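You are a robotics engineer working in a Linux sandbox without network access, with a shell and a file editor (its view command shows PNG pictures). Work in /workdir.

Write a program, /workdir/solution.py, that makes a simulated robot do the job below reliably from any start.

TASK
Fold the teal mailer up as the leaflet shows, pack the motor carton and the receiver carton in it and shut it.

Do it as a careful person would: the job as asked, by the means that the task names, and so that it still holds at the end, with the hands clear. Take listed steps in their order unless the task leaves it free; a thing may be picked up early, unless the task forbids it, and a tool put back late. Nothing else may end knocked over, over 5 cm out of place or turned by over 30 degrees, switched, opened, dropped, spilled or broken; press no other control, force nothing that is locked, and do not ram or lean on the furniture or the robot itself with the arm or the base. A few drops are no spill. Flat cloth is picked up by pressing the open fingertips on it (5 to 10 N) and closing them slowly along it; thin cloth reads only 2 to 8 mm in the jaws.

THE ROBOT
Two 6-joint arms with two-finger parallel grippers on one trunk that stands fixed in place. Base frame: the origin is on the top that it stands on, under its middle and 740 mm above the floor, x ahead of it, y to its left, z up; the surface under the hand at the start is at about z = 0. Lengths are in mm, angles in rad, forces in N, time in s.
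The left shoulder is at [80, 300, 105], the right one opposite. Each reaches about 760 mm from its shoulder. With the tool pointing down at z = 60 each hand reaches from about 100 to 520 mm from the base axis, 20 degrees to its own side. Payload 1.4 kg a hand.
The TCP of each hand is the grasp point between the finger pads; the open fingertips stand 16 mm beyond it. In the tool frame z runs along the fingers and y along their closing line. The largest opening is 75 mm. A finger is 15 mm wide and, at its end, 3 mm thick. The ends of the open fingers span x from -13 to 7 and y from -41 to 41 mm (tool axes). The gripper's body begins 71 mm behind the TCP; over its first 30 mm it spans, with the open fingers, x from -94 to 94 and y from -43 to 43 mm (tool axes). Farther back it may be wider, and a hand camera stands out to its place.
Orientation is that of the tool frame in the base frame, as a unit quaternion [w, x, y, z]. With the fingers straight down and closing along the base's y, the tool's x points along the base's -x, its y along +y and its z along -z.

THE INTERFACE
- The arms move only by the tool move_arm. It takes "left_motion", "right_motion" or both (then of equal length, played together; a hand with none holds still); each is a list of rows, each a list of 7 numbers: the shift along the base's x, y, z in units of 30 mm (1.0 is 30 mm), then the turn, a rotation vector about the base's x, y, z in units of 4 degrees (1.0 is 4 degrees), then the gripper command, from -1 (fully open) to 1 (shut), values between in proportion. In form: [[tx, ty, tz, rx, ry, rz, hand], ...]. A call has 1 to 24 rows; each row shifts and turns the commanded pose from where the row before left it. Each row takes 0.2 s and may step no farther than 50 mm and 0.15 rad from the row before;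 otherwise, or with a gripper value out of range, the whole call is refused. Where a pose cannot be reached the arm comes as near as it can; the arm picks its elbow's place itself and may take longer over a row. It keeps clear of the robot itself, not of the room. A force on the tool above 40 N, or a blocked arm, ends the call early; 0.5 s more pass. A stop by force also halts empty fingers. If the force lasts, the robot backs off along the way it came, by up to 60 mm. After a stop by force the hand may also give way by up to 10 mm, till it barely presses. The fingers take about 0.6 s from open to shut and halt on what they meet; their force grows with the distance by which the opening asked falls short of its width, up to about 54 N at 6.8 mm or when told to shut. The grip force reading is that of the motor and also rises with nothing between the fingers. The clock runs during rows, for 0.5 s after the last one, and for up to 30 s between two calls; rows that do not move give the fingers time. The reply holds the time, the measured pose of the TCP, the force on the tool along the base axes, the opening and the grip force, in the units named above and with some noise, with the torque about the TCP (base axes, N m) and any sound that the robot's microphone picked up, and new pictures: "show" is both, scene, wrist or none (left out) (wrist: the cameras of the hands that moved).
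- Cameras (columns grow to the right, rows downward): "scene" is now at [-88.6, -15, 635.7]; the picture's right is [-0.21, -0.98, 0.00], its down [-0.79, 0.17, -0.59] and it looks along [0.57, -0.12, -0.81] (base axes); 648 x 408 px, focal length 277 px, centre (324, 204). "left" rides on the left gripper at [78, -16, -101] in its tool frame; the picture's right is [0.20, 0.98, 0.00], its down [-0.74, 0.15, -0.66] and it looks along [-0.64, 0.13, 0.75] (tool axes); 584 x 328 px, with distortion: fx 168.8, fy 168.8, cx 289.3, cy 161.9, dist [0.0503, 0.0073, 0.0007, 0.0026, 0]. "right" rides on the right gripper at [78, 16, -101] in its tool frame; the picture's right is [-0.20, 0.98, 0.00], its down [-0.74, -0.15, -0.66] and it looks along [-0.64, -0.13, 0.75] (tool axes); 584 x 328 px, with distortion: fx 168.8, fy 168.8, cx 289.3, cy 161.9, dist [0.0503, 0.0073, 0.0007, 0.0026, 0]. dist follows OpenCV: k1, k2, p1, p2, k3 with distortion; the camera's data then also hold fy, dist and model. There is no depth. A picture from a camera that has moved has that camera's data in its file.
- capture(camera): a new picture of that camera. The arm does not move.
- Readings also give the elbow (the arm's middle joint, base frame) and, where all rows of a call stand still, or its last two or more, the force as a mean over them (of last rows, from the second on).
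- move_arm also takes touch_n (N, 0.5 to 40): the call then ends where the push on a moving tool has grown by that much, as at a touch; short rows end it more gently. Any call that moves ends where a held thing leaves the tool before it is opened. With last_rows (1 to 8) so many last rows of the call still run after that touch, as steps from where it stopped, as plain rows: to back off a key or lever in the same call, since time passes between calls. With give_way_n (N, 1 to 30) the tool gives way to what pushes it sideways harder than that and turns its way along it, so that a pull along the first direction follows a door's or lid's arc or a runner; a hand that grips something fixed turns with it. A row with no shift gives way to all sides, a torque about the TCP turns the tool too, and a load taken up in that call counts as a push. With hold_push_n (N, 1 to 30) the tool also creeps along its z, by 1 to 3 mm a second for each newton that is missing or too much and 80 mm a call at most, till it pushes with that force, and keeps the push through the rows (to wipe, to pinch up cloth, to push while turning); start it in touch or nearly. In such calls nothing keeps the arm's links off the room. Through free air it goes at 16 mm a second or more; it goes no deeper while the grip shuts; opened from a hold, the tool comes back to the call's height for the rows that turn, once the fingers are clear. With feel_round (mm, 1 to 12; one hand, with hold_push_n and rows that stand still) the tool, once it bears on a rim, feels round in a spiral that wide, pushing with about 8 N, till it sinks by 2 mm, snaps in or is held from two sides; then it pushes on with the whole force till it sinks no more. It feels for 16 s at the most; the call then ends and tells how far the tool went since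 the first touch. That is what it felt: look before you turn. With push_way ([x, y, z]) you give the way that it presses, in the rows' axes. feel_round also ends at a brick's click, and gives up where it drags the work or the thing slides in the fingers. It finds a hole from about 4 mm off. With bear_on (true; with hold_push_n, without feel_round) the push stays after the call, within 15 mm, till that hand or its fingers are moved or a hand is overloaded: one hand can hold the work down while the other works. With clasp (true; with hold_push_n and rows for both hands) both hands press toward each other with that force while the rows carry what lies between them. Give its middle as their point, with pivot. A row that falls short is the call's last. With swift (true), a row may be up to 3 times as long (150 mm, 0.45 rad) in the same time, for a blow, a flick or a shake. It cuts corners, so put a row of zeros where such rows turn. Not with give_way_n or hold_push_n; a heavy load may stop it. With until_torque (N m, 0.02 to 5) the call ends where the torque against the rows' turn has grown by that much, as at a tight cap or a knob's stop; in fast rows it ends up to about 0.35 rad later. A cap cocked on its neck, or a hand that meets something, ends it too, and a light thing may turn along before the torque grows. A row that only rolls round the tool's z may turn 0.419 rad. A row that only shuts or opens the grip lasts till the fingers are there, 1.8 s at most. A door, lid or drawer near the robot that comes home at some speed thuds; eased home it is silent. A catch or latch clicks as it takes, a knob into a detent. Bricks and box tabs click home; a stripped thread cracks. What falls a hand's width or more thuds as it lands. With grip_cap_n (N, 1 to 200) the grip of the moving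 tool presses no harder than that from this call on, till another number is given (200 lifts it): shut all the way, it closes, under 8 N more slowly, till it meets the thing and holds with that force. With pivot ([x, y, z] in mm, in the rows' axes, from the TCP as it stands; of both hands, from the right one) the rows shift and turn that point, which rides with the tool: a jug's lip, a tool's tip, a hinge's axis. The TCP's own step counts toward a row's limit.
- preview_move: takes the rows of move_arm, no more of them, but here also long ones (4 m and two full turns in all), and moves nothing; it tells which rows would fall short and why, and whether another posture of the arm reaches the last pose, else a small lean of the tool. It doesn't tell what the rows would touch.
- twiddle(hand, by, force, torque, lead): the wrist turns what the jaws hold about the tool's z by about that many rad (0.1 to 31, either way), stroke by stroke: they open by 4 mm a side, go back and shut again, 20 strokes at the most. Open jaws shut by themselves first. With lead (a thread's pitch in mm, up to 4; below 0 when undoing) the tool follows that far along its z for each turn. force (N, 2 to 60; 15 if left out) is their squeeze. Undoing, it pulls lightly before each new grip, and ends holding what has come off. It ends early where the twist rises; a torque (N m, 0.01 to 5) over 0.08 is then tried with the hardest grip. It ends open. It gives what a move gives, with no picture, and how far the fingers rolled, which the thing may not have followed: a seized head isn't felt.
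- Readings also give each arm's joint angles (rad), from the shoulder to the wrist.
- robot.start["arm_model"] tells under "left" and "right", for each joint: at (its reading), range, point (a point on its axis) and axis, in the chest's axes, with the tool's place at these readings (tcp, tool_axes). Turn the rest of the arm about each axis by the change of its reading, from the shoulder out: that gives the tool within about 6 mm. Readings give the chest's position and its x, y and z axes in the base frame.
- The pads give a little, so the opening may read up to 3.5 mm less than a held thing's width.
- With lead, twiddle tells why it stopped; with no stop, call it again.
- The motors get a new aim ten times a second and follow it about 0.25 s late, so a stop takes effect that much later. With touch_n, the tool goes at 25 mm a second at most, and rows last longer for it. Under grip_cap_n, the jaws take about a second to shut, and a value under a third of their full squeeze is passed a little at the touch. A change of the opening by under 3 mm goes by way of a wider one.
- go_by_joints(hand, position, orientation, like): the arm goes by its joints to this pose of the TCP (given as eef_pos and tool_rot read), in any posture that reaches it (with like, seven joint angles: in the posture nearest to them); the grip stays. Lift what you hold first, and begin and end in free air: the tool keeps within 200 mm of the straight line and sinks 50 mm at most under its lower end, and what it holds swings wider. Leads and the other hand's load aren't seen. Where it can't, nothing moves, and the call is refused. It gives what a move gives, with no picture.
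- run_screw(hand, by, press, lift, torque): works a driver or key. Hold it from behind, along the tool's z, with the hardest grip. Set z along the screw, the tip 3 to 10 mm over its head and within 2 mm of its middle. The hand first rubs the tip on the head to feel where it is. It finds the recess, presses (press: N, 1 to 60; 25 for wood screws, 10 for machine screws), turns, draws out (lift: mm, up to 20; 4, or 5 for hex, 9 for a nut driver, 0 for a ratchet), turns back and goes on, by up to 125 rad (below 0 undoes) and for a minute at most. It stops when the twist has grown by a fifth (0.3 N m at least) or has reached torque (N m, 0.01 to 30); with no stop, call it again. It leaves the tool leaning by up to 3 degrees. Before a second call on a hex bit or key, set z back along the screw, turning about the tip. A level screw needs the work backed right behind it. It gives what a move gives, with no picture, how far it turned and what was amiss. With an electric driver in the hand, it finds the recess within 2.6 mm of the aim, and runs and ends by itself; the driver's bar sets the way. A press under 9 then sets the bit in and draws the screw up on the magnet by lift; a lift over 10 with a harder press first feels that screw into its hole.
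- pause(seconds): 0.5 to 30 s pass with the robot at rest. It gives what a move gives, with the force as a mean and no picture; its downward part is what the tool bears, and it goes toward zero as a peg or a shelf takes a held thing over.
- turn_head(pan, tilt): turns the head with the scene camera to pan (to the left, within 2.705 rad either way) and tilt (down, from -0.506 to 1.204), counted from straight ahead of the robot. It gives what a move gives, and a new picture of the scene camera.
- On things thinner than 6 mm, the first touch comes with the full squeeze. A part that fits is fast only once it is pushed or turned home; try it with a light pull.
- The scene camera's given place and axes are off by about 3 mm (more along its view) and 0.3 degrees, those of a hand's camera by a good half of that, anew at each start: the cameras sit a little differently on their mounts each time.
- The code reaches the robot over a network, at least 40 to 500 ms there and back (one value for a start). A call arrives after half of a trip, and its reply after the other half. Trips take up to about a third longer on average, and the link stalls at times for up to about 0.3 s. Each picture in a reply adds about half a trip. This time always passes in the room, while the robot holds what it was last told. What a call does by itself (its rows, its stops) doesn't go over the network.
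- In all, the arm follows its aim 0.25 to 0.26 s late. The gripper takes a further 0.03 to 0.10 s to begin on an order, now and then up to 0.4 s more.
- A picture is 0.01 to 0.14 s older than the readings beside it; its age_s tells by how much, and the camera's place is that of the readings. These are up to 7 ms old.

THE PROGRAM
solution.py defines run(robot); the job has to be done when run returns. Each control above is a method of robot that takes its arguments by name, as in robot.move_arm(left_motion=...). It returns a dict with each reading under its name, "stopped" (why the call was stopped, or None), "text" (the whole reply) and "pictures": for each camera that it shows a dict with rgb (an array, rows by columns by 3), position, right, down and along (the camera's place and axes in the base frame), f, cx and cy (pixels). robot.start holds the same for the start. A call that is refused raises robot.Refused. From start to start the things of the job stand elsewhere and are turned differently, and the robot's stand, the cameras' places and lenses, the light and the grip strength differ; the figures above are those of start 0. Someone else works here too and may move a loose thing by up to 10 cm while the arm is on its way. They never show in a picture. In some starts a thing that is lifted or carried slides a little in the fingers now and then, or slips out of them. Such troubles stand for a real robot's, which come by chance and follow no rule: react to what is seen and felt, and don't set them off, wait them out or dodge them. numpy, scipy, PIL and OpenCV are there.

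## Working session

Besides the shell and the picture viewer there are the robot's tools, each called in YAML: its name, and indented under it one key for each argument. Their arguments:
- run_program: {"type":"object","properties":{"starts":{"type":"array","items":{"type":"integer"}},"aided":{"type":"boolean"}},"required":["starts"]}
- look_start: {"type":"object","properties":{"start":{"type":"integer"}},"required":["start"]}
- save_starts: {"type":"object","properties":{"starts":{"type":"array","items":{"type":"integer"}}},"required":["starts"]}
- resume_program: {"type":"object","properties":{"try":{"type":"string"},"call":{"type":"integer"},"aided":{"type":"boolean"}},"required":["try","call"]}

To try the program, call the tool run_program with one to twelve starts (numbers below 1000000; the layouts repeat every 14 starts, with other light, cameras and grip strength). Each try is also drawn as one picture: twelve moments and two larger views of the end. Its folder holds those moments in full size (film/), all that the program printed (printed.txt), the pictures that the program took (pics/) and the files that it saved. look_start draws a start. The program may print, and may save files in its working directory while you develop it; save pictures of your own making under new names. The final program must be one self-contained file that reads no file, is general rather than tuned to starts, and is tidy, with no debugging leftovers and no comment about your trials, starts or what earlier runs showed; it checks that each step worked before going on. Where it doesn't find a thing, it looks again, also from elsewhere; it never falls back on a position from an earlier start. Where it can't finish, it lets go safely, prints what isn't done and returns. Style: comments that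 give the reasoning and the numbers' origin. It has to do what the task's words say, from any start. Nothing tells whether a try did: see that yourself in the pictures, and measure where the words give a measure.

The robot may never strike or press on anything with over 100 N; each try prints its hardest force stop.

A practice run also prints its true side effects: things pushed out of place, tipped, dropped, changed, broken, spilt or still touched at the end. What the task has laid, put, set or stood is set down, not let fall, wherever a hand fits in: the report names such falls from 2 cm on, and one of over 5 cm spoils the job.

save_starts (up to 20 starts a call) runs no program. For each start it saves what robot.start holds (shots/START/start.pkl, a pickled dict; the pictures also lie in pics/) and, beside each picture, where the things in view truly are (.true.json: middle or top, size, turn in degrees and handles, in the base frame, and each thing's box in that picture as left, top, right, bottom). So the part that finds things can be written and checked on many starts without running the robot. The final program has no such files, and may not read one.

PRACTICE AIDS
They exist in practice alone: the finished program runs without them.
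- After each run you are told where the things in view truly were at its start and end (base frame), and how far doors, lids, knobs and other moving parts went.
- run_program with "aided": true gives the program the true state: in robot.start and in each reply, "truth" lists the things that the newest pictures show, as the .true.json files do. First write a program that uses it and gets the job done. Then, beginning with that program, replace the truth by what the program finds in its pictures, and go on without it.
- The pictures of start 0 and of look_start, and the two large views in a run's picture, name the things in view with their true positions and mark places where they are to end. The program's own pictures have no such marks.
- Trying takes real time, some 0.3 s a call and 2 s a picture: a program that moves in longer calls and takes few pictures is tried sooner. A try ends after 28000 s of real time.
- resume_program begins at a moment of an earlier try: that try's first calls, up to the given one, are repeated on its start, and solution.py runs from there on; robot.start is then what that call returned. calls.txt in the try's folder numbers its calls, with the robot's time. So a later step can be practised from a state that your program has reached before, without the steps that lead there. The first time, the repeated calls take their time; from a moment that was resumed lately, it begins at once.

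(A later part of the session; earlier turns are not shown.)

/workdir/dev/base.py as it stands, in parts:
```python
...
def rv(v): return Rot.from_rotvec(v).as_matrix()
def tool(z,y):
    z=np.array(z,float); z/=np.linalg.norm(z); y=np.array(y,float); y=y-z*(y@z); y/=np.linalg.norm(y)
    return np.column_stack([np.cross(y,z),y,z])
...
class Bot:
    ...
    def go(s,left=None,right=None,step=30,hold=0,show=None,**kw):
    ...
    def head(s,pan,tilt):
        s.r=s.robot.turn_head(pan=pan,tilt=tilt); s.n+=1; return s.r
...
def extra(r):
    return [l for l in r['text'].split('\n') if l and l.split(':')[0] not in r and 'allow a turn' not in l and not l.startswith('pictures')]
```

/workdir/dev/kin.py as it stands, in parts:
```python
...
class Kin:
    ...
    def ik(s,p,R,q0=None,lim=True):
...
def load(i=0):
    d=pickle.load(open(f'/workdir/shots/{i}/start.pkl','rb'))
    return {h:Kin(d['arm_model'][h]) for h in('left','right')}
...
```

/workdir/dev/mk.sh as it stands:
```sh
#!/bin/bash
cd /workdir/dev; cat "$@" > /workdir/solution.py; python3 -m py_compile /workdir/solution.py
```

View /workdir/tmp/m.png

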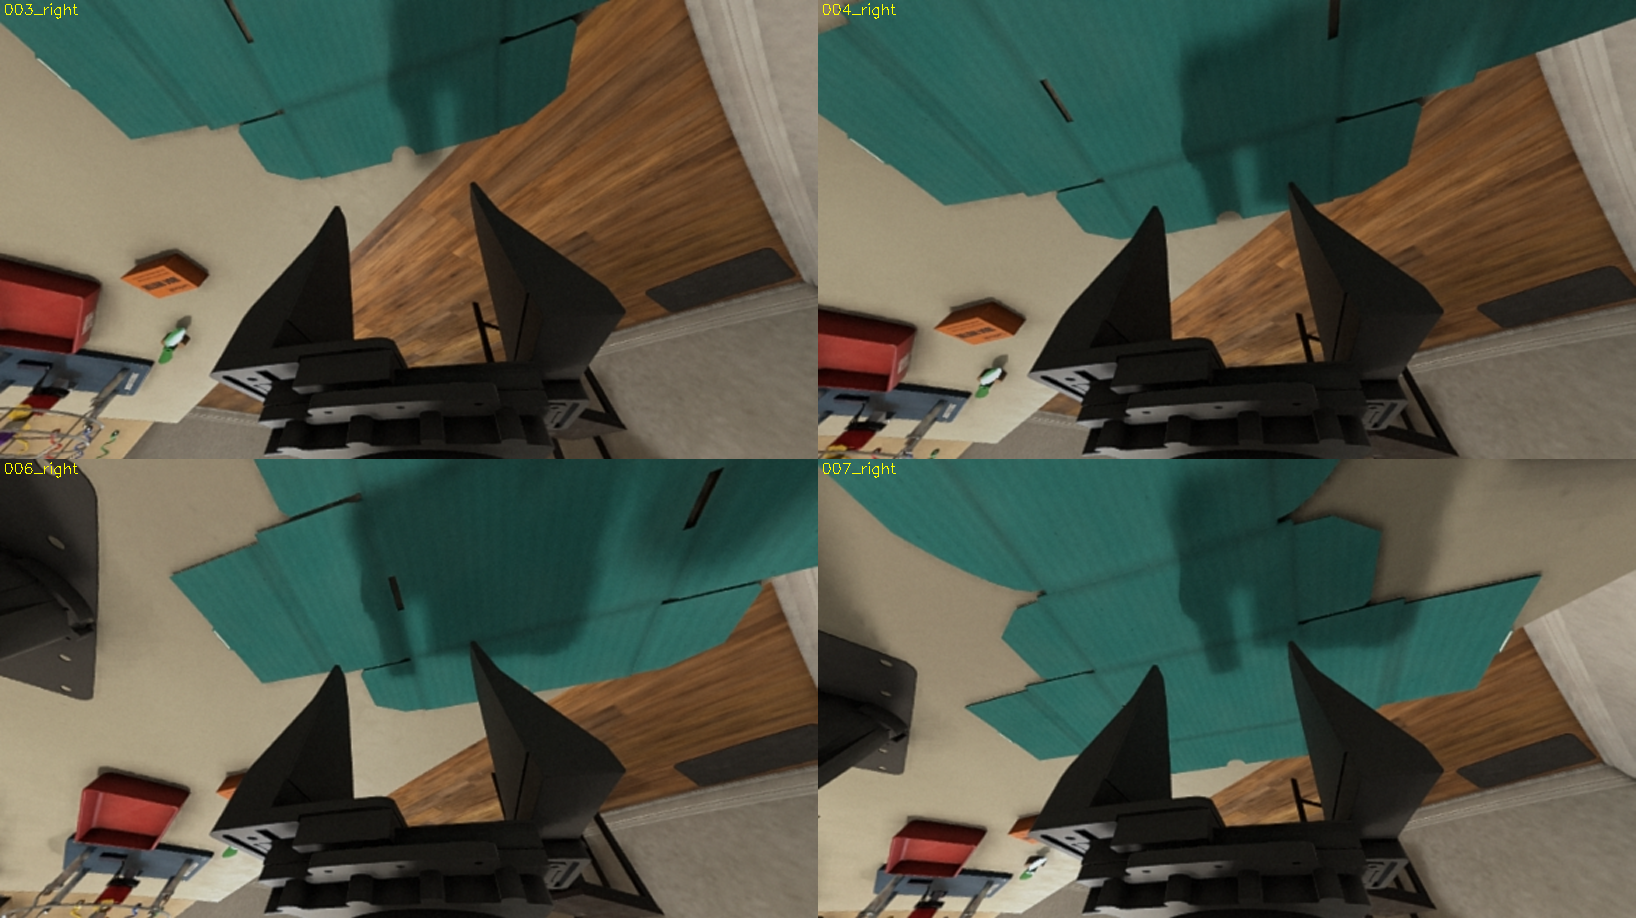

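View /workdir/tmp/m1.png

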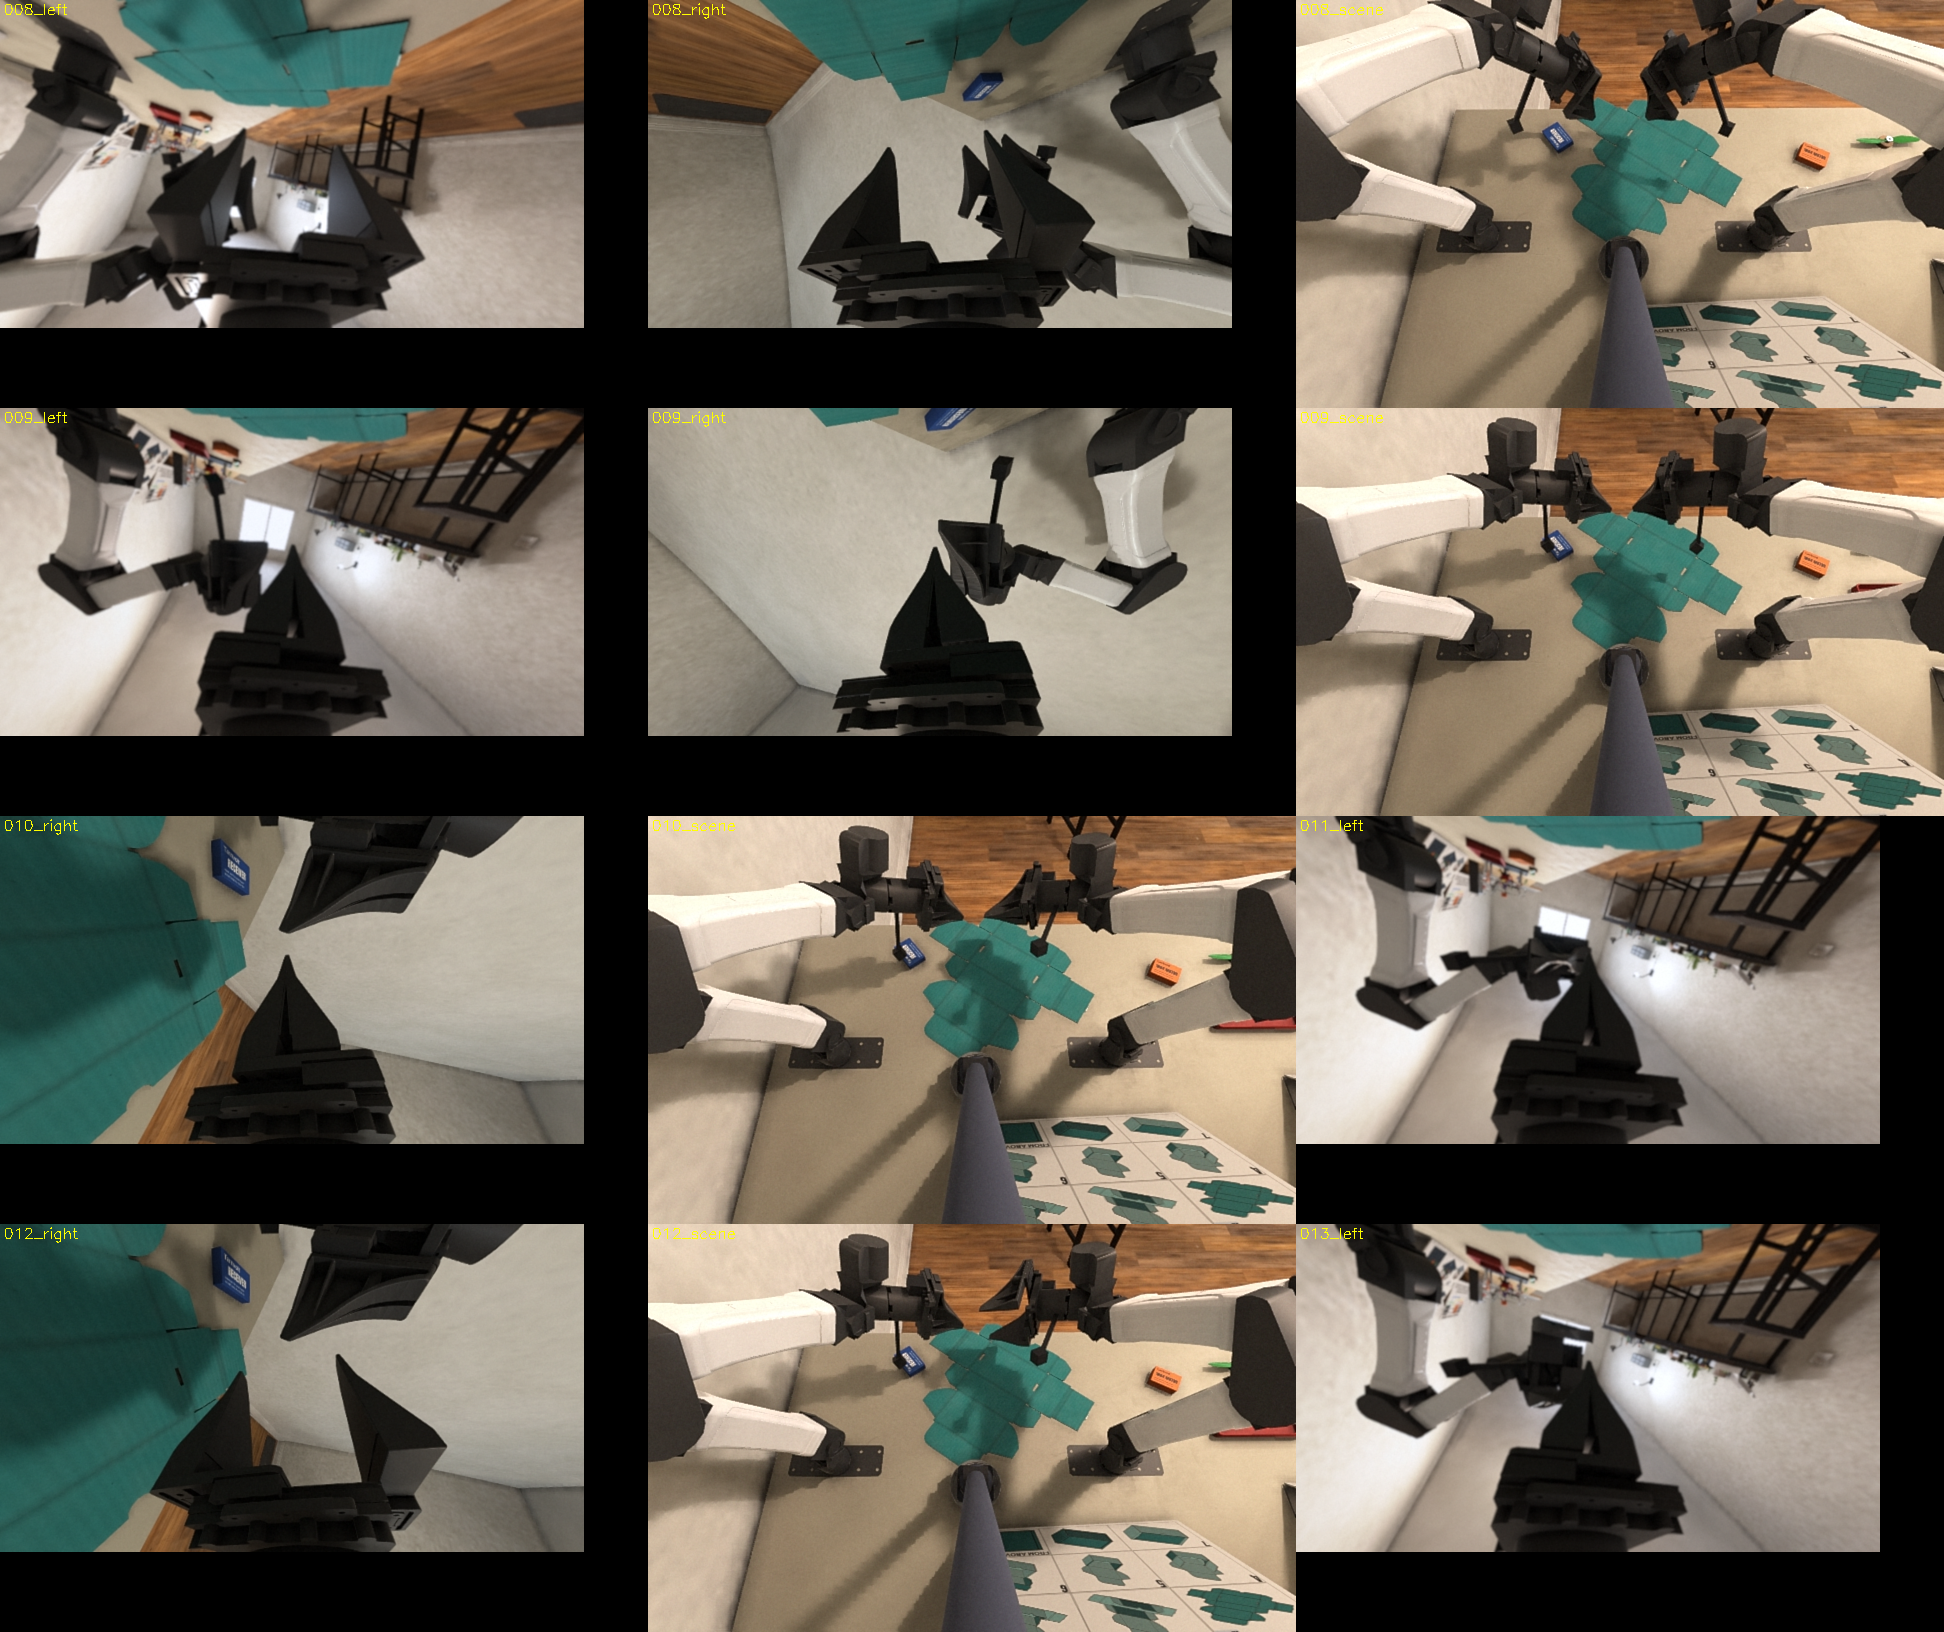

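```bash
cd /workdir/dev; cat > rect.py <<'E'
import numpy as np,cv2,pickle,json
def project(c,P):
    d=P-np.array(c['position']); z=d@np.array(c['along']); x=d@np.array(c['right'])/z; y=d@np.array(c['down'])/z
    if 'dist' in c:
        k1,k2,p1,p2,k3=c['dist']; r2=x*x+y*y; g=1+k1*r2+k2*r2*r2
        x,y=x*g+2*p1*x*y+p2*(r2+2*x*x),y*g+p1*(r2+2*y*y)+2*p2*x*y
    return np.stack([c['cx']+c['f']*x,c['cy']+c['f']*y],-1),z
S=3.0
U,V=np.meshgrid(np.arange(-230,230,1/S),np.arange(130,-280,-1/S))
def rect(c,rgb,cx,cy,yaw,z=3):
    a=np.radians(yaw); eu=np.array([np.cos(a),np.sin(a),0]); ev=np.array([np.sin(a),-np.cos(a),0])
    P=np.array([cx,cy,z])-U[...,None]*eu+V[...,None]*ev
    px,_=project(c,P); px=px.astype(np.float32)-0.5
    return cv2.remap(rgb,px[...,0],px[...,1],cv2.INTER_CUBIC)
def teal(im):
    f=im.astype(np.float32)+4; return (f[...,1]-f[...,0])/(f[...,1]+f[...,0])
if __name__=='__main__':
    ims=[]
    for i in [4,1,6,10,13,0,8,2,9,12,5,11,3,7]:
        d=pickle.load(open(f'/workdir/shots/{i}/start.pkl','rb')); c=d['pictures']['scene']
        t=[t for t in json.load(open(f'/workdir/shots/{i}/pics/000_scene.true.json'))['things'] if t['name']=='teal mailer'][0]
        im=rect(c,c['rgb'],*t['centre'][:2],t['yaw']); T=np.clip(teal(im),0,0.3)
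        ims.append((im,T))
    ref=ims[0][1]; Ms=[];out=[]
    for im,T in ims:
        M=np.eye(2,3,dtype=np.float32)
        m=(V>-110).astype(np.uint8)
        _,M=cv2.findTransformECC(ref,T,M,cv2.MOTION_AFFINE,(3,60,1e-5),m,9); Ms.append(M)
    A=np.mean([np.vstack([M,[0,0,1]]) for M in Ms],0)
    for (im,T),M in zip(ims,Ms):
        M2=(np.vstack([M,[0,0,1]])@np.linalg.inv(A))[:2]
        w=cv2.warpAffine(im,M2,im.shape[1::-1],flags=cv2.INTER_LINEAR|cv2.WARP_INVERSE_MAP).astype(np.float32)
        w*=110/np.median(w[300:500,550:800,1]); out.append(w)
    med=np.sort(np.array(out[:9]),0)[2:8].mean(0)
    med=np.clip(med,0,255).astype(np.uint8); np.save('/workdir/tmp/med.npy',med)
    im=med[...,::-1].copy()
    for u in range(-220,221,20):
        x=int((u+230)*S); cv2.line(im,(x,0),(x,8),(0,0,255)); cv2.putText(im,str(u),(x-14,22),0,0.4,(0,0,255))
        for v in range(-260,121,20): cv2.circle(im,(x,int((130-v)*S)),1,(0,0,255),-1)
    for v in range(-260,121,20): cv2.putText(im,str(v),(0,int((130-v)*S)+4),0,0.4,(0,0,255))
    cv2.imwrite('/workdir/tmp/m.png',im)
E
python3 rect.py
```

```text
(no output)
```

View /workdir/tmp/m.png

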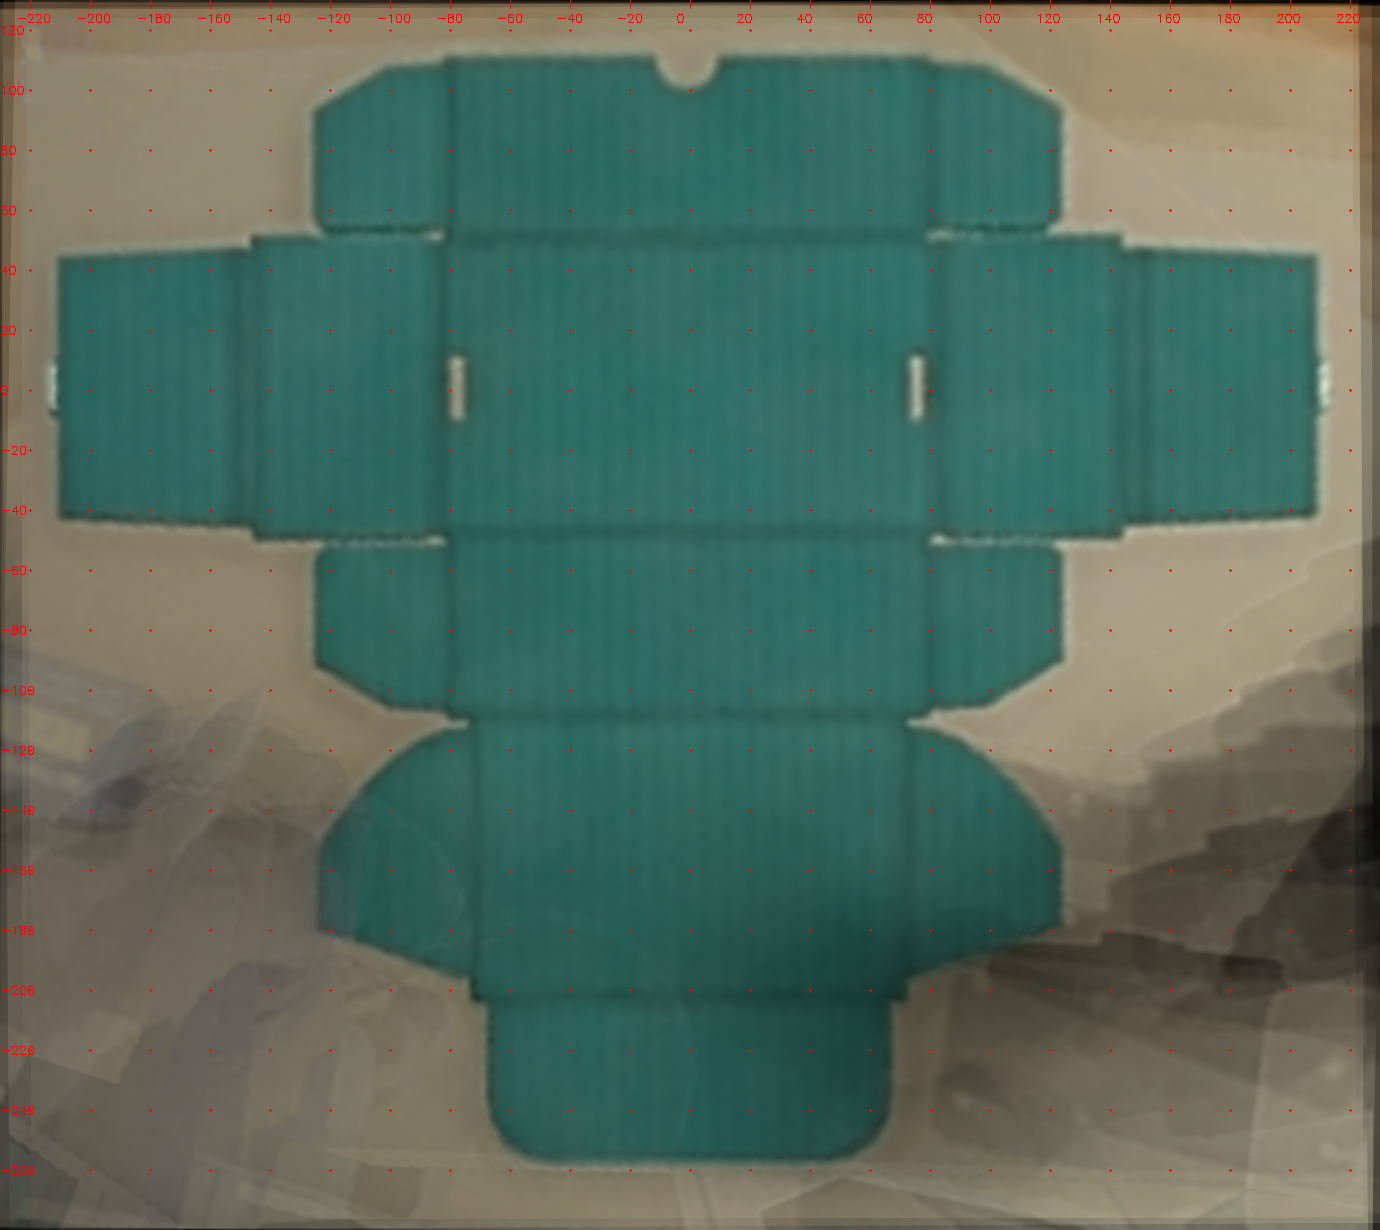

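```bash
cd /workdir/dev; python3 - <<'E'
import json,glob,numpy as np,collections,cv2
acc=collections.defaultdict(list)
for i in range(14):
    T={}
    for f in glob.glob(f'/workdir/shots/{i}/pics/*.true.json'):
        for t in json.load(open(f))['things']: T[t['name']]=t
    m=T['teal mailer']; a=np.radians(m['yaw']-90); R=np.array([[np.cos(a),np.sin(a),0],[-np.sin(a),np.cos(a),0],[0,0,1]])
    for n,t in T.items():
        if n.startswith('teal mailer '):
            for k in('pivot','centre','top'):
                if k in t: acc[n,k].append(R@(np.array(t[k])-[*m['centre'][:2],0]))
for k,v in sorted(acc.items()): print(k,len(v),np.mean(v,0).round(1))
med=np.load('/workdir/tmp/med.npy').astype(float); S=3
g=med[...,1]-med[...,0]
g=g/cv2.GaussianBlur(np.where(g>25,med[...,1],0),(0,0),12).clip(1e-3)*cv2.GaussianBlur((g>25)*1.,(0,0),12)
m=(g>0.25).astype(np.uint8)
cs,_=cv2.findContours(m,cv2.RETR_LIST,cv2.CHAIN_APPROX_NONE)
for c in cs:
    if len(c)<40: continue
    p=cv2.approxPolyDP(c,1.3,True)[:,0]
    print([(round(130-y/S-1.3,1),round(-(x/S-230+0.8),1)) for x,y in p.tolist()])
E
cat > e2.py <<'E'
def run(robot):
    b=Bot(robot)
    D=tool([0,0,-1],[0,1,0])
    b.head(0,1.2)
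    b.go(left=([300,200,130],D),right=([300,-250,130],D))
    rng=np.random.default_rng(1)
    K={h:Kin(robot.start['arm_model'][h]) for h in H}
    log=[]
    for h,s in (('right',-1),('left',1)):
        n=0
        while n<22:
            p=np.array([rng.uniform(200,380),rng.uniform(-60,180)*s-40,rng.uniform(60,130)])
            yaw=rng.uniform(-0.3,1.6)*-s
            R=rv([rng.uniform(-0.3,0.7)*-s,rng.uniform(-0.6,0.3),0])@rv([0,0,yaw])@D
            q,e=K[h].ik(p,R)
            if e>0.5 or (np.minimum(q-K[h].rng[:,0],K[h].rng[:,1]-q)<0.12).any(): continue
            cam=p+R@[78,0,-101]; al=R@[-0.64,0,0.75]
            if al[2]>-0.55: continue
            hit=cam-al*cam[2]/al[2]
            if np.hypot(hit[0]-260,hit[1]+60)>170: continue
            b.go(**{h:(p,R)},hold=2,show='wrist'); n+=1
            log.append({k:v for k,v in b.r.items() if k!='text'}); log[-1]['hand']=h
        b.go(**{h:([300,250*s,130],D)})
    pickle.dump((robot.start,log),open('calib.pkl','wb'))
E
./mk.sh kin.py base.py e2.py
```

```text
('teal mailer back wall', 'centre') 1 [-79.9   0.5   2. ]
('teal mailer back wall', 'pivot') 1 [-49.6  -0.2   2. ]
('teal mailer front wall', 'centre') 7 [79. -0.  2.]
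('teal mailer front wall', 'pivot') 7 [48.8  0.1  2. ]
('teal mailer inside', 'top') 14 [-4.  -0.1  3. ]
('teal mailer left back ear', 'centre') 4 [ -78.3 -101.1    2. ]
('teal mailer left back ear', 'pivot') 4 [-80.6 -79.7   2. ]
('teal mailer left front ear', 'centre') 6 [  78.3 -101.3    2. ]
('teal mailer left front ear', 'pivot') 6 [ 80.4 -80.    2. ]
('teal mailer left inner wall', 'centre') 14 [   0.2 -180.8    2. ]
('teal mailer left inner wall', 'pivot') 14 [   0.  -151.2    2. ]
('teal mailer left lid wing', 'centre') 2 [-157.9  -93.6    2. ]
('teal mailer left lid wing', 'pivot') 2 [-156.2  -71.4    2. ]
('teal mailer left outer wall', 'centre') 8 [   0.3 -114.2    2. ]
('teal mailer left outer wall', 'pivot') 8 [  0.  -83.4   2. ]
('teal mailer left wall top', 'centre') 13 [ 1.00e-01 -1.48e+02  2.00e+00]
('teal mailer left wall top', 'pivot') 13 [   0.4 -144.5    2. ]
('teal mailer right back ear', 'centre') 4 [-78.4 100.6   2. ]
('teal mailer right back ear', 'pivot') 4 [-80.5  79.4   2. ]
('teal mailer right front ear', 'centre') 13 [ 77.7 101.3   2. ]
('teal mailer right front ear', 'pivot') 13 [80.1 80.   2. ]
('teal mailer right inner wall', 'centre') 14 [ -0.4 180.8   2. ]
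('teal mailer right inner wall', 'pivot') 14 [ -0.3 151.    2. ]
('teal mailer right lid wing', 'centre') 1 [-157.2   93.8    2. ]
('teal mailer right lid wing', 'pivot') 1 [-156.2   71.3    2. ]
('teal mailer right outer wall', 'centre') 13 [ -0.3 113.9   2. ]
('teal mailer right outer wall', 'pivot') 13 [-0.3 83.3  2. ]
('teal mailer right wall top', 'centre') 13 [ -0.3 147.8   2. ]
('teal mailer right wall top', 'pivot') 13 [ -0.5 144.3   2. ]
[(10.4, -76.5), (8.7, -79.5), (4.4, -80.5), (-6.3, -80.5), (-8.6, -79.5), (-10.6, -77.1), (-9.6, -74.8), (-7.6, -73.5), (-5.6, -73.1), (6.0, -73.5)]
[(11.0, 76.2), (9.7, 74.5), (6.0, 73.2), (-5.0, 73.2), (-9.3, 74.5), (-10.3, 75.5), (-10.6, 78.5), (-7.6, 80.5), (6.4, 80.5), (8.7, 79.9), (10.4, 78.2)]
[(42.0, 207.2), (39.4, 209.5), (12.4, 209.5), (9.0, 210.5), (-8.0, 210.9), (-12.6, 209.5), (-38.3, 209.5), (-42.0, 207.9), (-43.0, 204.9), (-43.6, 196.2), (-43.3, 184.5), (-44.0, 183.2), (-43.6, 177.5), (-44.3, 175.9), (-44.0, 173.2), (-44.6, 171.9), (-44.3, 169.9), (-45.3, 160.2), (-45.0, 150.5), (-45.3, 148.2), (-49.0, 142.9), (-50.0, 140.2), (-49.6, 128.2), (-50.6, 122.2), (-52.0, 120.2), (-52.6, 121.2), (-54.0, 121.2), (-58.0, 123.9), (-61.3, 124.2), (-67.3, 123.5), (-85.0, 124.2), (-88.6, 123.9), (-91.6, 122.5), (-94.3, 119.9), (-99.0, 110.2), (-105.6, 99.9), (-106.6, 94.2), (-107.3, 82.5), (-111.3, 74.5), (-112.0, 74.2), (-114.3, 76.2), (-114.6, 80.2), (-117.0, 83.9), (-119.3, 90.9), (-124.6, 98.5), (-132.6, 106.9), (-136.0, 108.2), (-141.3, 112.9), (-142.6, 112.9), (-143.6, 114.5), (-145.6, 115.2), (-149.0, 118.9), (-154.3, 121.9), (-156.6, 122.2), (-159.3, 121.2), (-168.3, 121.9), (-171.0, 121.2), (-171.3, 120.5), (-174.6, 121.2), (-177.6, 120.2), (-178.3, 118.9), (-179.6, 118.2), (-180.6, 115.2), (-184.6, 110.2), (-187.6, 101.5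), (-187.3, 100.5), (-188.6, 98.5), (-188.6, 96.9), (-190.6, 92.2), (-190.6, 90.2), (-192.3, 88.2), (-192.3, 86.2), (-193.6, 84.5), (-195.0, 78.2), (-197.3, 73.2), (-201.6, 71.9), (-207.6, 66.5), (-226.0, 66.5), (-243.3, 65.2), (-249.3, 62.2), (-253.3, 58.9), (-255.3, 55.5), (-255.0, 54.9), (-256.0, 54.5), (-257.6, 49.9), (-258.6, 42.2), (-258.3, 34.5), (-259.0, 32.5), (-259.0, 13.9), (-258.0, 12.5), (-258.0, 8.2), (-259.0, 5.5), (-259.0, -36.1), (-258.6, -39.1), (-257.6, -40.5), (-258.0, -42.8), (-257.0, -44.8), (-258.0, -48.8), (-257.0, -52.1), (-253.3, -58.8), (-246.6, -64.1), (-243.0, -65.5), (-237.6, -66.5), (-222.6, -67.5), (-211.0, -67.1), (-206.6, -68.1), (-203.6, -71.5), (-198.6, -73.5), (-195.6, -77.8), (-195.3, -79.8), (-194.0, -81.8), (-193.0, -87.1), (-191.0, -90.8), (-191.3, -91.5), (-190.6, -91.8), (-189.0, -98.8), (-186.6, -103.1), (-184.6, -111.1), (-182.6, -114.1), (-179.6, -121.8), (-177.0, -123.8), (-154.3, -123.8), (-146.6, -119.8), (-132.6, -108.5), (-125.3, -100.5), (-118.6, -90.5), (-115.0, -80.8), (-114.0, -76.1), (-113.3, -75.5), (-112.3, -75.8), (-112.0, -75.1), (-111.0, -75.5), (-108.3, -79.5), (-107.0, -83.1), (-106.0, -91.1), (-106.0, -97.8), (-104.6, -101.8), (-92.0, -122.1), (-90.0, -123.5), (-86.3, -124.1), (-61.3, -124.1), (-56.3, -123.1), (-54.0, -121.5), (-52.0, -122.1), (-51.3, -121.5), (-50.0, -122.8), (-49.3, -127.1), (-49.3, -140.5), (-44.3, -150.8), (-44.6, -163.1), (-43.3, -178.5), (-42.3, -204.5), (-40.3, -208.1), (-37.3, -209.1), (-24.6, -209.5), (-21.3, -208.8), (-14.6, -208.8), (-6.0, -210.1), (-5.0, -210.8), (-4.3, -210.1), (6.4, -210.5), (7.7, -209.8), (10.0, -210.1), (14.4, -209.1), (36.4, -208.8), (41.0, -207.8), (42.7, -205.8), (43.4, -201.5), (43.4, -190.5), (44.7, -179.8), (45.0, -150.1), (46.0, -146.1), (48.7, -142.8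), (49.7, -139.5), (49.7, -125.8), (50.4, -122.1), (54.0, -121.1), (56.4, -122.5), (61.7, -123.8), (86.7, -123.5), (90.7, -122.5), (93.0, -121.1), (104.4, -102.1), (106.0, -97.1), (106.7, -83.5), (109.0, -77.1), (109.7, -69.1), (109.0, -53.5), (109.7, -16.8), (108.0, -11.8), (101.7, -7.1), (100.4, -5.5), (98.7, -1.1), (98.7, 2.2), (100.0, 5.9), (103.4, 9.5), (107.0, 11.5), (109.4, 14.9), (109.0, 31.2), (109.7, 42.2), (109.0, 75.5), (107.0, 82.9), (106.0, 97.5), (102.7, 105.9), (93.7, 120.9), (89.7, 123.9), (61.7, 124.2), (53.0, 122.2), (49.7, 124.9), (49.4, 141.2), (45.0, 149.2), (44.7, 172.9), (44.0, 175.5), (43.0, 201.9)]
```

run_program:
  starts: [6]
  aided: true

```text
start 6: the program ran to its end; ended at 139 s after 48 calls; force stops 0; side effects: none; picture: runs/006_start6/film.png
truly, at the start (base frame, mm): teal mailer middle [261.0, -83.0, 2.0], turned 99.0 degrees; motor carton middle [277.0, -357.0, 10.0], turned -53.0 degrees; teal mailer inside top [257.0, -84.0, 3.0], turned 99.0 degrees; receiver carton middle [250.0, 218.0, 9.0], turned -4.0 degrees; teal mailer left inner wall middle [288.0, -262.0, 2.0], turned to -0.0 degrees (shut 90.0, open 0.0); teal mailer left front ear middle [353.0, -171.0, 2.0], turned to -0.0 degrees (shut 90.0, open 0.0); teal mailer left wall top middle [283.0, -229.0, 2.0], turned to -0.0 degrees (shut 90.0, open 0.0); teal mailer left outer wall middle [278.0, -196.0, 2.0], turned to -0.0 degrees (shut 90.0, open 0.0); teal mailer left back ear middle [199.0, -195.0, 2.0], turned to 0.0 degrees (shut 90.0, open 0.0); teal mailer front wall middle [339.0, -71.0, 2.0], turned to 0.0 degrees (shut 90.0, open 0.0); teal mailer right inner wall middle [233.0, 96.0, 2.0], turned to -0.0 degrees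 (shut 90.0, open 0.0); teal mailer right front ear middle [322.0, 29.0, 2.0], turned to -0.0 degrees (shut 90.0, open 0.0); teal mailer right wall top middle [238.0, 63.0, 2.0], turned to -0.0 degrees (shut 90.0, open 0.0); teal mailer left lid wing middle [120.0, -200.0, 2.0], turned to 0.0 degrees (shut 90.0, open 0.0); teal mailer back wall middle [182.0, -95.0, 2.0], turned to -0.0 degrees (shut 90.0, open 0.0); teal mailer right outer wall middle [243.0, 30.0, 2.0], turned to -0.0 degrees (shut 90.0, open 0.0)
truly, at the end (base frame, mm): teal mailer middle [261.0, -83.0, 2.0], turned 99.0 degrees; motor carton middle [277.0, -357.0, 10.0], turned -53.0 degrees; teal mailer inside top [257.0, -84.0, 3.0], turned 99.0 degrees; receiver carton middle [250.0, 218.0, 9.0], turned -4.0 degrees; teal mailer left wall top middle [283.0, -229.0, 2.0], turned to -0.0 degrees (shut 90.0, open 0.0); teal mailer left inner wall middle [288.0, -262.0, 2.0], turned to -0.0 degrees (shut 90.0, open 0.0); teal mailer left outer wall middle [278.0, -196.0, 2.0], turned to -0.0 degrees (shut 90.0, open 0.0); teal mailer left front ear middle [353.0, -171.0, 2.0], turned to -0.0 degrees (shut 90.0, open 0.0); teal mailer left back ear middle [199.0, -195.0, 2.0], turned to 0.0 degrees (shut 90.0, open 0.0); teal mailer right inner wall middle [233.0, 96.0, 2.0], turned to -0.0 degrees (shut 90.0, open 0.0); teal mailer front wall middle [339.0, -71.0, 2.0], turned to 0.0 degrees (shut 90.0, open 0.0); teal mailer left lid wing middle [120.0, -200.0, 2.0], turned to 0.0 degrees (shut 90.0, open 0.0); teal mailer back wall middle [182.0, -95.0, 2.0], turned to -0.0 degrees (shut 90.0, open 0.0); teal mailer right wall top middle [238.0, 63.0, 2.0], turned to -0.0 degrees (shut 90.0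, open 0.0); teal mailer right front ear middle [322.0, 29.0, 2.0], turned to -0.0 degrees (shut 90.0, open 0.0); teal mailer right outer wall middle [243.0, 30.0, 2.0], turned to -0.0 degrees (shut 90.0, open 0.0)
truly, parts that move: teal mailer left inner wall turns from 90 (shut) to 0 (open) degrees: -0 at the start, -0 to -0 on the way, -0 at the end; teal mailer left front ear turns from 90 (shut) to 0 (open) degrees: -0 at the start, -0 to -0 on the way, -0 at the end; teal mailer left wall top turns from 90 (shut) to 0 (open) degrees: -0 at the start, -0 to -0 on the way, -0 at the end; teal mailer left outer wall turns from 90 (shut) to 0 (open) degrees: -0 at the start, -0 to -0 on the way, -0 at the end; teal mailer left back ear turns from 90 (shut) to 0 (open) degrees: 0 at the start, 0 to 0 on the way, 0 at the end; teal mailer front wall turns from 90 (shut) to 0 (open) degrees: 0 at the start, 0 to 0 on the way, 0 at the end; teal mailer right inner wall turns from 90 (shut) to 0 (open) degrees: -0 at the start, -0 to -0 on the way, -0 at the end; teal mailer right front ear turns from 90 (shut) to 0 (open) degrees: -0 at the start, -0 to -0 on the way, -0 at the end
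01, 0.68]
#31 t=89.4 l p [260.1 -79.8 107.5] err [-2.5  0.3  2. ] [-0.8  0.1  0.5] F [-3.9, 3.3, -1.3] w 75.1 q [0.91, 0.7, 1.01, 1.34, 1.23, 0.53]
#32 t=91.7 l p [327.2 -59.2  79.1] err [-9.6  2.8  5.1] [ 0.2  0.8 -0.4] F [-6.2, 4.9, -1.8] w 75.1 q [0.76, 0.78, 0.97, 1.29, 1.24, 0.53]
#33 t=94.3 l p [239.2  42.1  94.1] err [-0.2 -1.8 -3. ] [0.1 1.  0.6] F [3.0, -1.6, 1.4] w 75.1 q [0.77, 0.23, 1.73, 1.1, 1.27, 0.25]
#34 t=96.5 l p [237.2  19.7  69. ] err [-1.9  0.4  2.1] [ 0.4 -0.5  0.1] F [-0.7, -1.3, 0.5] w 75.1 q [0.73, 0.29, 1.81, 0.92, 1.02, 0.09]
#35 t=98.8 l p [224.3  16.9  82.7] err [ 0.4  0.9 -2.4] [-0.4  0.5 -0.4] F [1.8, -0.8, 0.2] w 75.1 q [0.93, 0.14, 1.84, 0.9, 1.4, 0.21]
#36 t=101.6 l p [273.5 109.8 111.5] err [-4.3 -3.1 -7. ] [0.  0.9 0. ] F [0.1, -0.4, -1.3] w 75.1 q [0.74, 0.14, 1.72, 1.24, 1.42, -0.73]
#37 t=105.6 l p [255.5  -3.3  68.1] err [ 1.9  3.8 -3.7] [ 0.7  0.3 -0.1] F [2.9, -1.0, 0.8] w 75.1 q [0.67, 0.27, 1.92, 0.73, 1.02, 0.89]
#38 t=108.3 l p [280.2  66.8 114.6] err [-2.7  1.6 -5.8] [ 0.   1.1 -0.1] F [1.5, -1.0, -1.1] w 75.1 q [0.59, 0.19, 1.71, 1.09, 1.18, 0.18]
#39 t=110.9 l p [290.7  50.5 102.1] err [-7.1  0.6  1.4] [-0.4  0.6 -0.5] F [-2.8, 0.9, -1.0] w 75.1 q [0.58, 0.26, 1.69, 1.09, 1.25, 0.76]
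#40 t=113.1 l p [226.9  45.9 115.1] err [ 1.4  3.1 -2.2] [1.  0.7 0.7] F [5.2, -0.9, 1.3] w 75.1 q [0.58, 0.11, 1.93, 0.98, 0.92, 0.58]
#41 t=115.5 l p [282.  120.5  68.1] err [ 1.  -1.3  3.1] [ 0.4 -0.5 -0. ] F [0.3, -0.8, 1.9] w 75.1 q [0.26, 0.23, 1.99, 0.96, 0.87, 0.25]
#42 t=118.5 l p [218.2  78.2  83.7] err [-1.2  1.8 -0.2] [-1.   0.1 -0.1] F [-1.3, 3.2, -1.5] w 75.1 q [0.82, 0.27, 1.72, 1.35, 1.58, 1.04]
#43 t=121.3 l p [305.4 -45.5 107.5] err [-3.7  2.9 -1.2] [1.  0.4 0.4] F [-4.4, 2.9, -1.1] w 75.1 q [0.78, 0.45, 1.4, 1.03, 1.33, 0.87]
#44 t=124.1 l p [207.3  82.6  72.9] err [ 0.3 -1.8 -3.9] [ 0.5 -0.1  0.1] F [3.2, -2.9, -0.2] w 75.1 q [0.68, 0.17, 1.93, 1.1, 1.18, 0.33]
#45 t=126.9 l p [252.7  11.6 104.7] err [-1.2 -0.8  0.8] [-0.9  0.3  0.7] F [1.4, 1.2, -0.2] w 75.1 q [1.02, 0.5, 1.29, 1.39, 1.66, 0.04]
#46 t=130.6 l p [295.4  59.8  63.5] err [-2.5  1.7 -4.5] [ 0.8  0.6 -0.4] F [1.3, -1.8, -0.1] w 75.1 q [0.43, 0.27, 1.96, 0.76, 0.91, 0.54]
#47 t=135.0 l p [201.5  51.3  74.4] err [-0.5 -2.1 -1.8] [-0.5  0.7  0.8] F [2.3, -5.1, 0.6] w 75.1 q [1.27, 0.22, 1.83, 1.1, 1.89, -0.23]
#48 t=138.6 l p [298.3 252.  128.3] err [-1.7  2.  -1.7] [ 0.6 -0.3 -0.6] F [-5.4, 0.7, -3.3] w 75.1 q [0.18, 0.05, 1.76, 1.33, 1.58, 0.17]
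```

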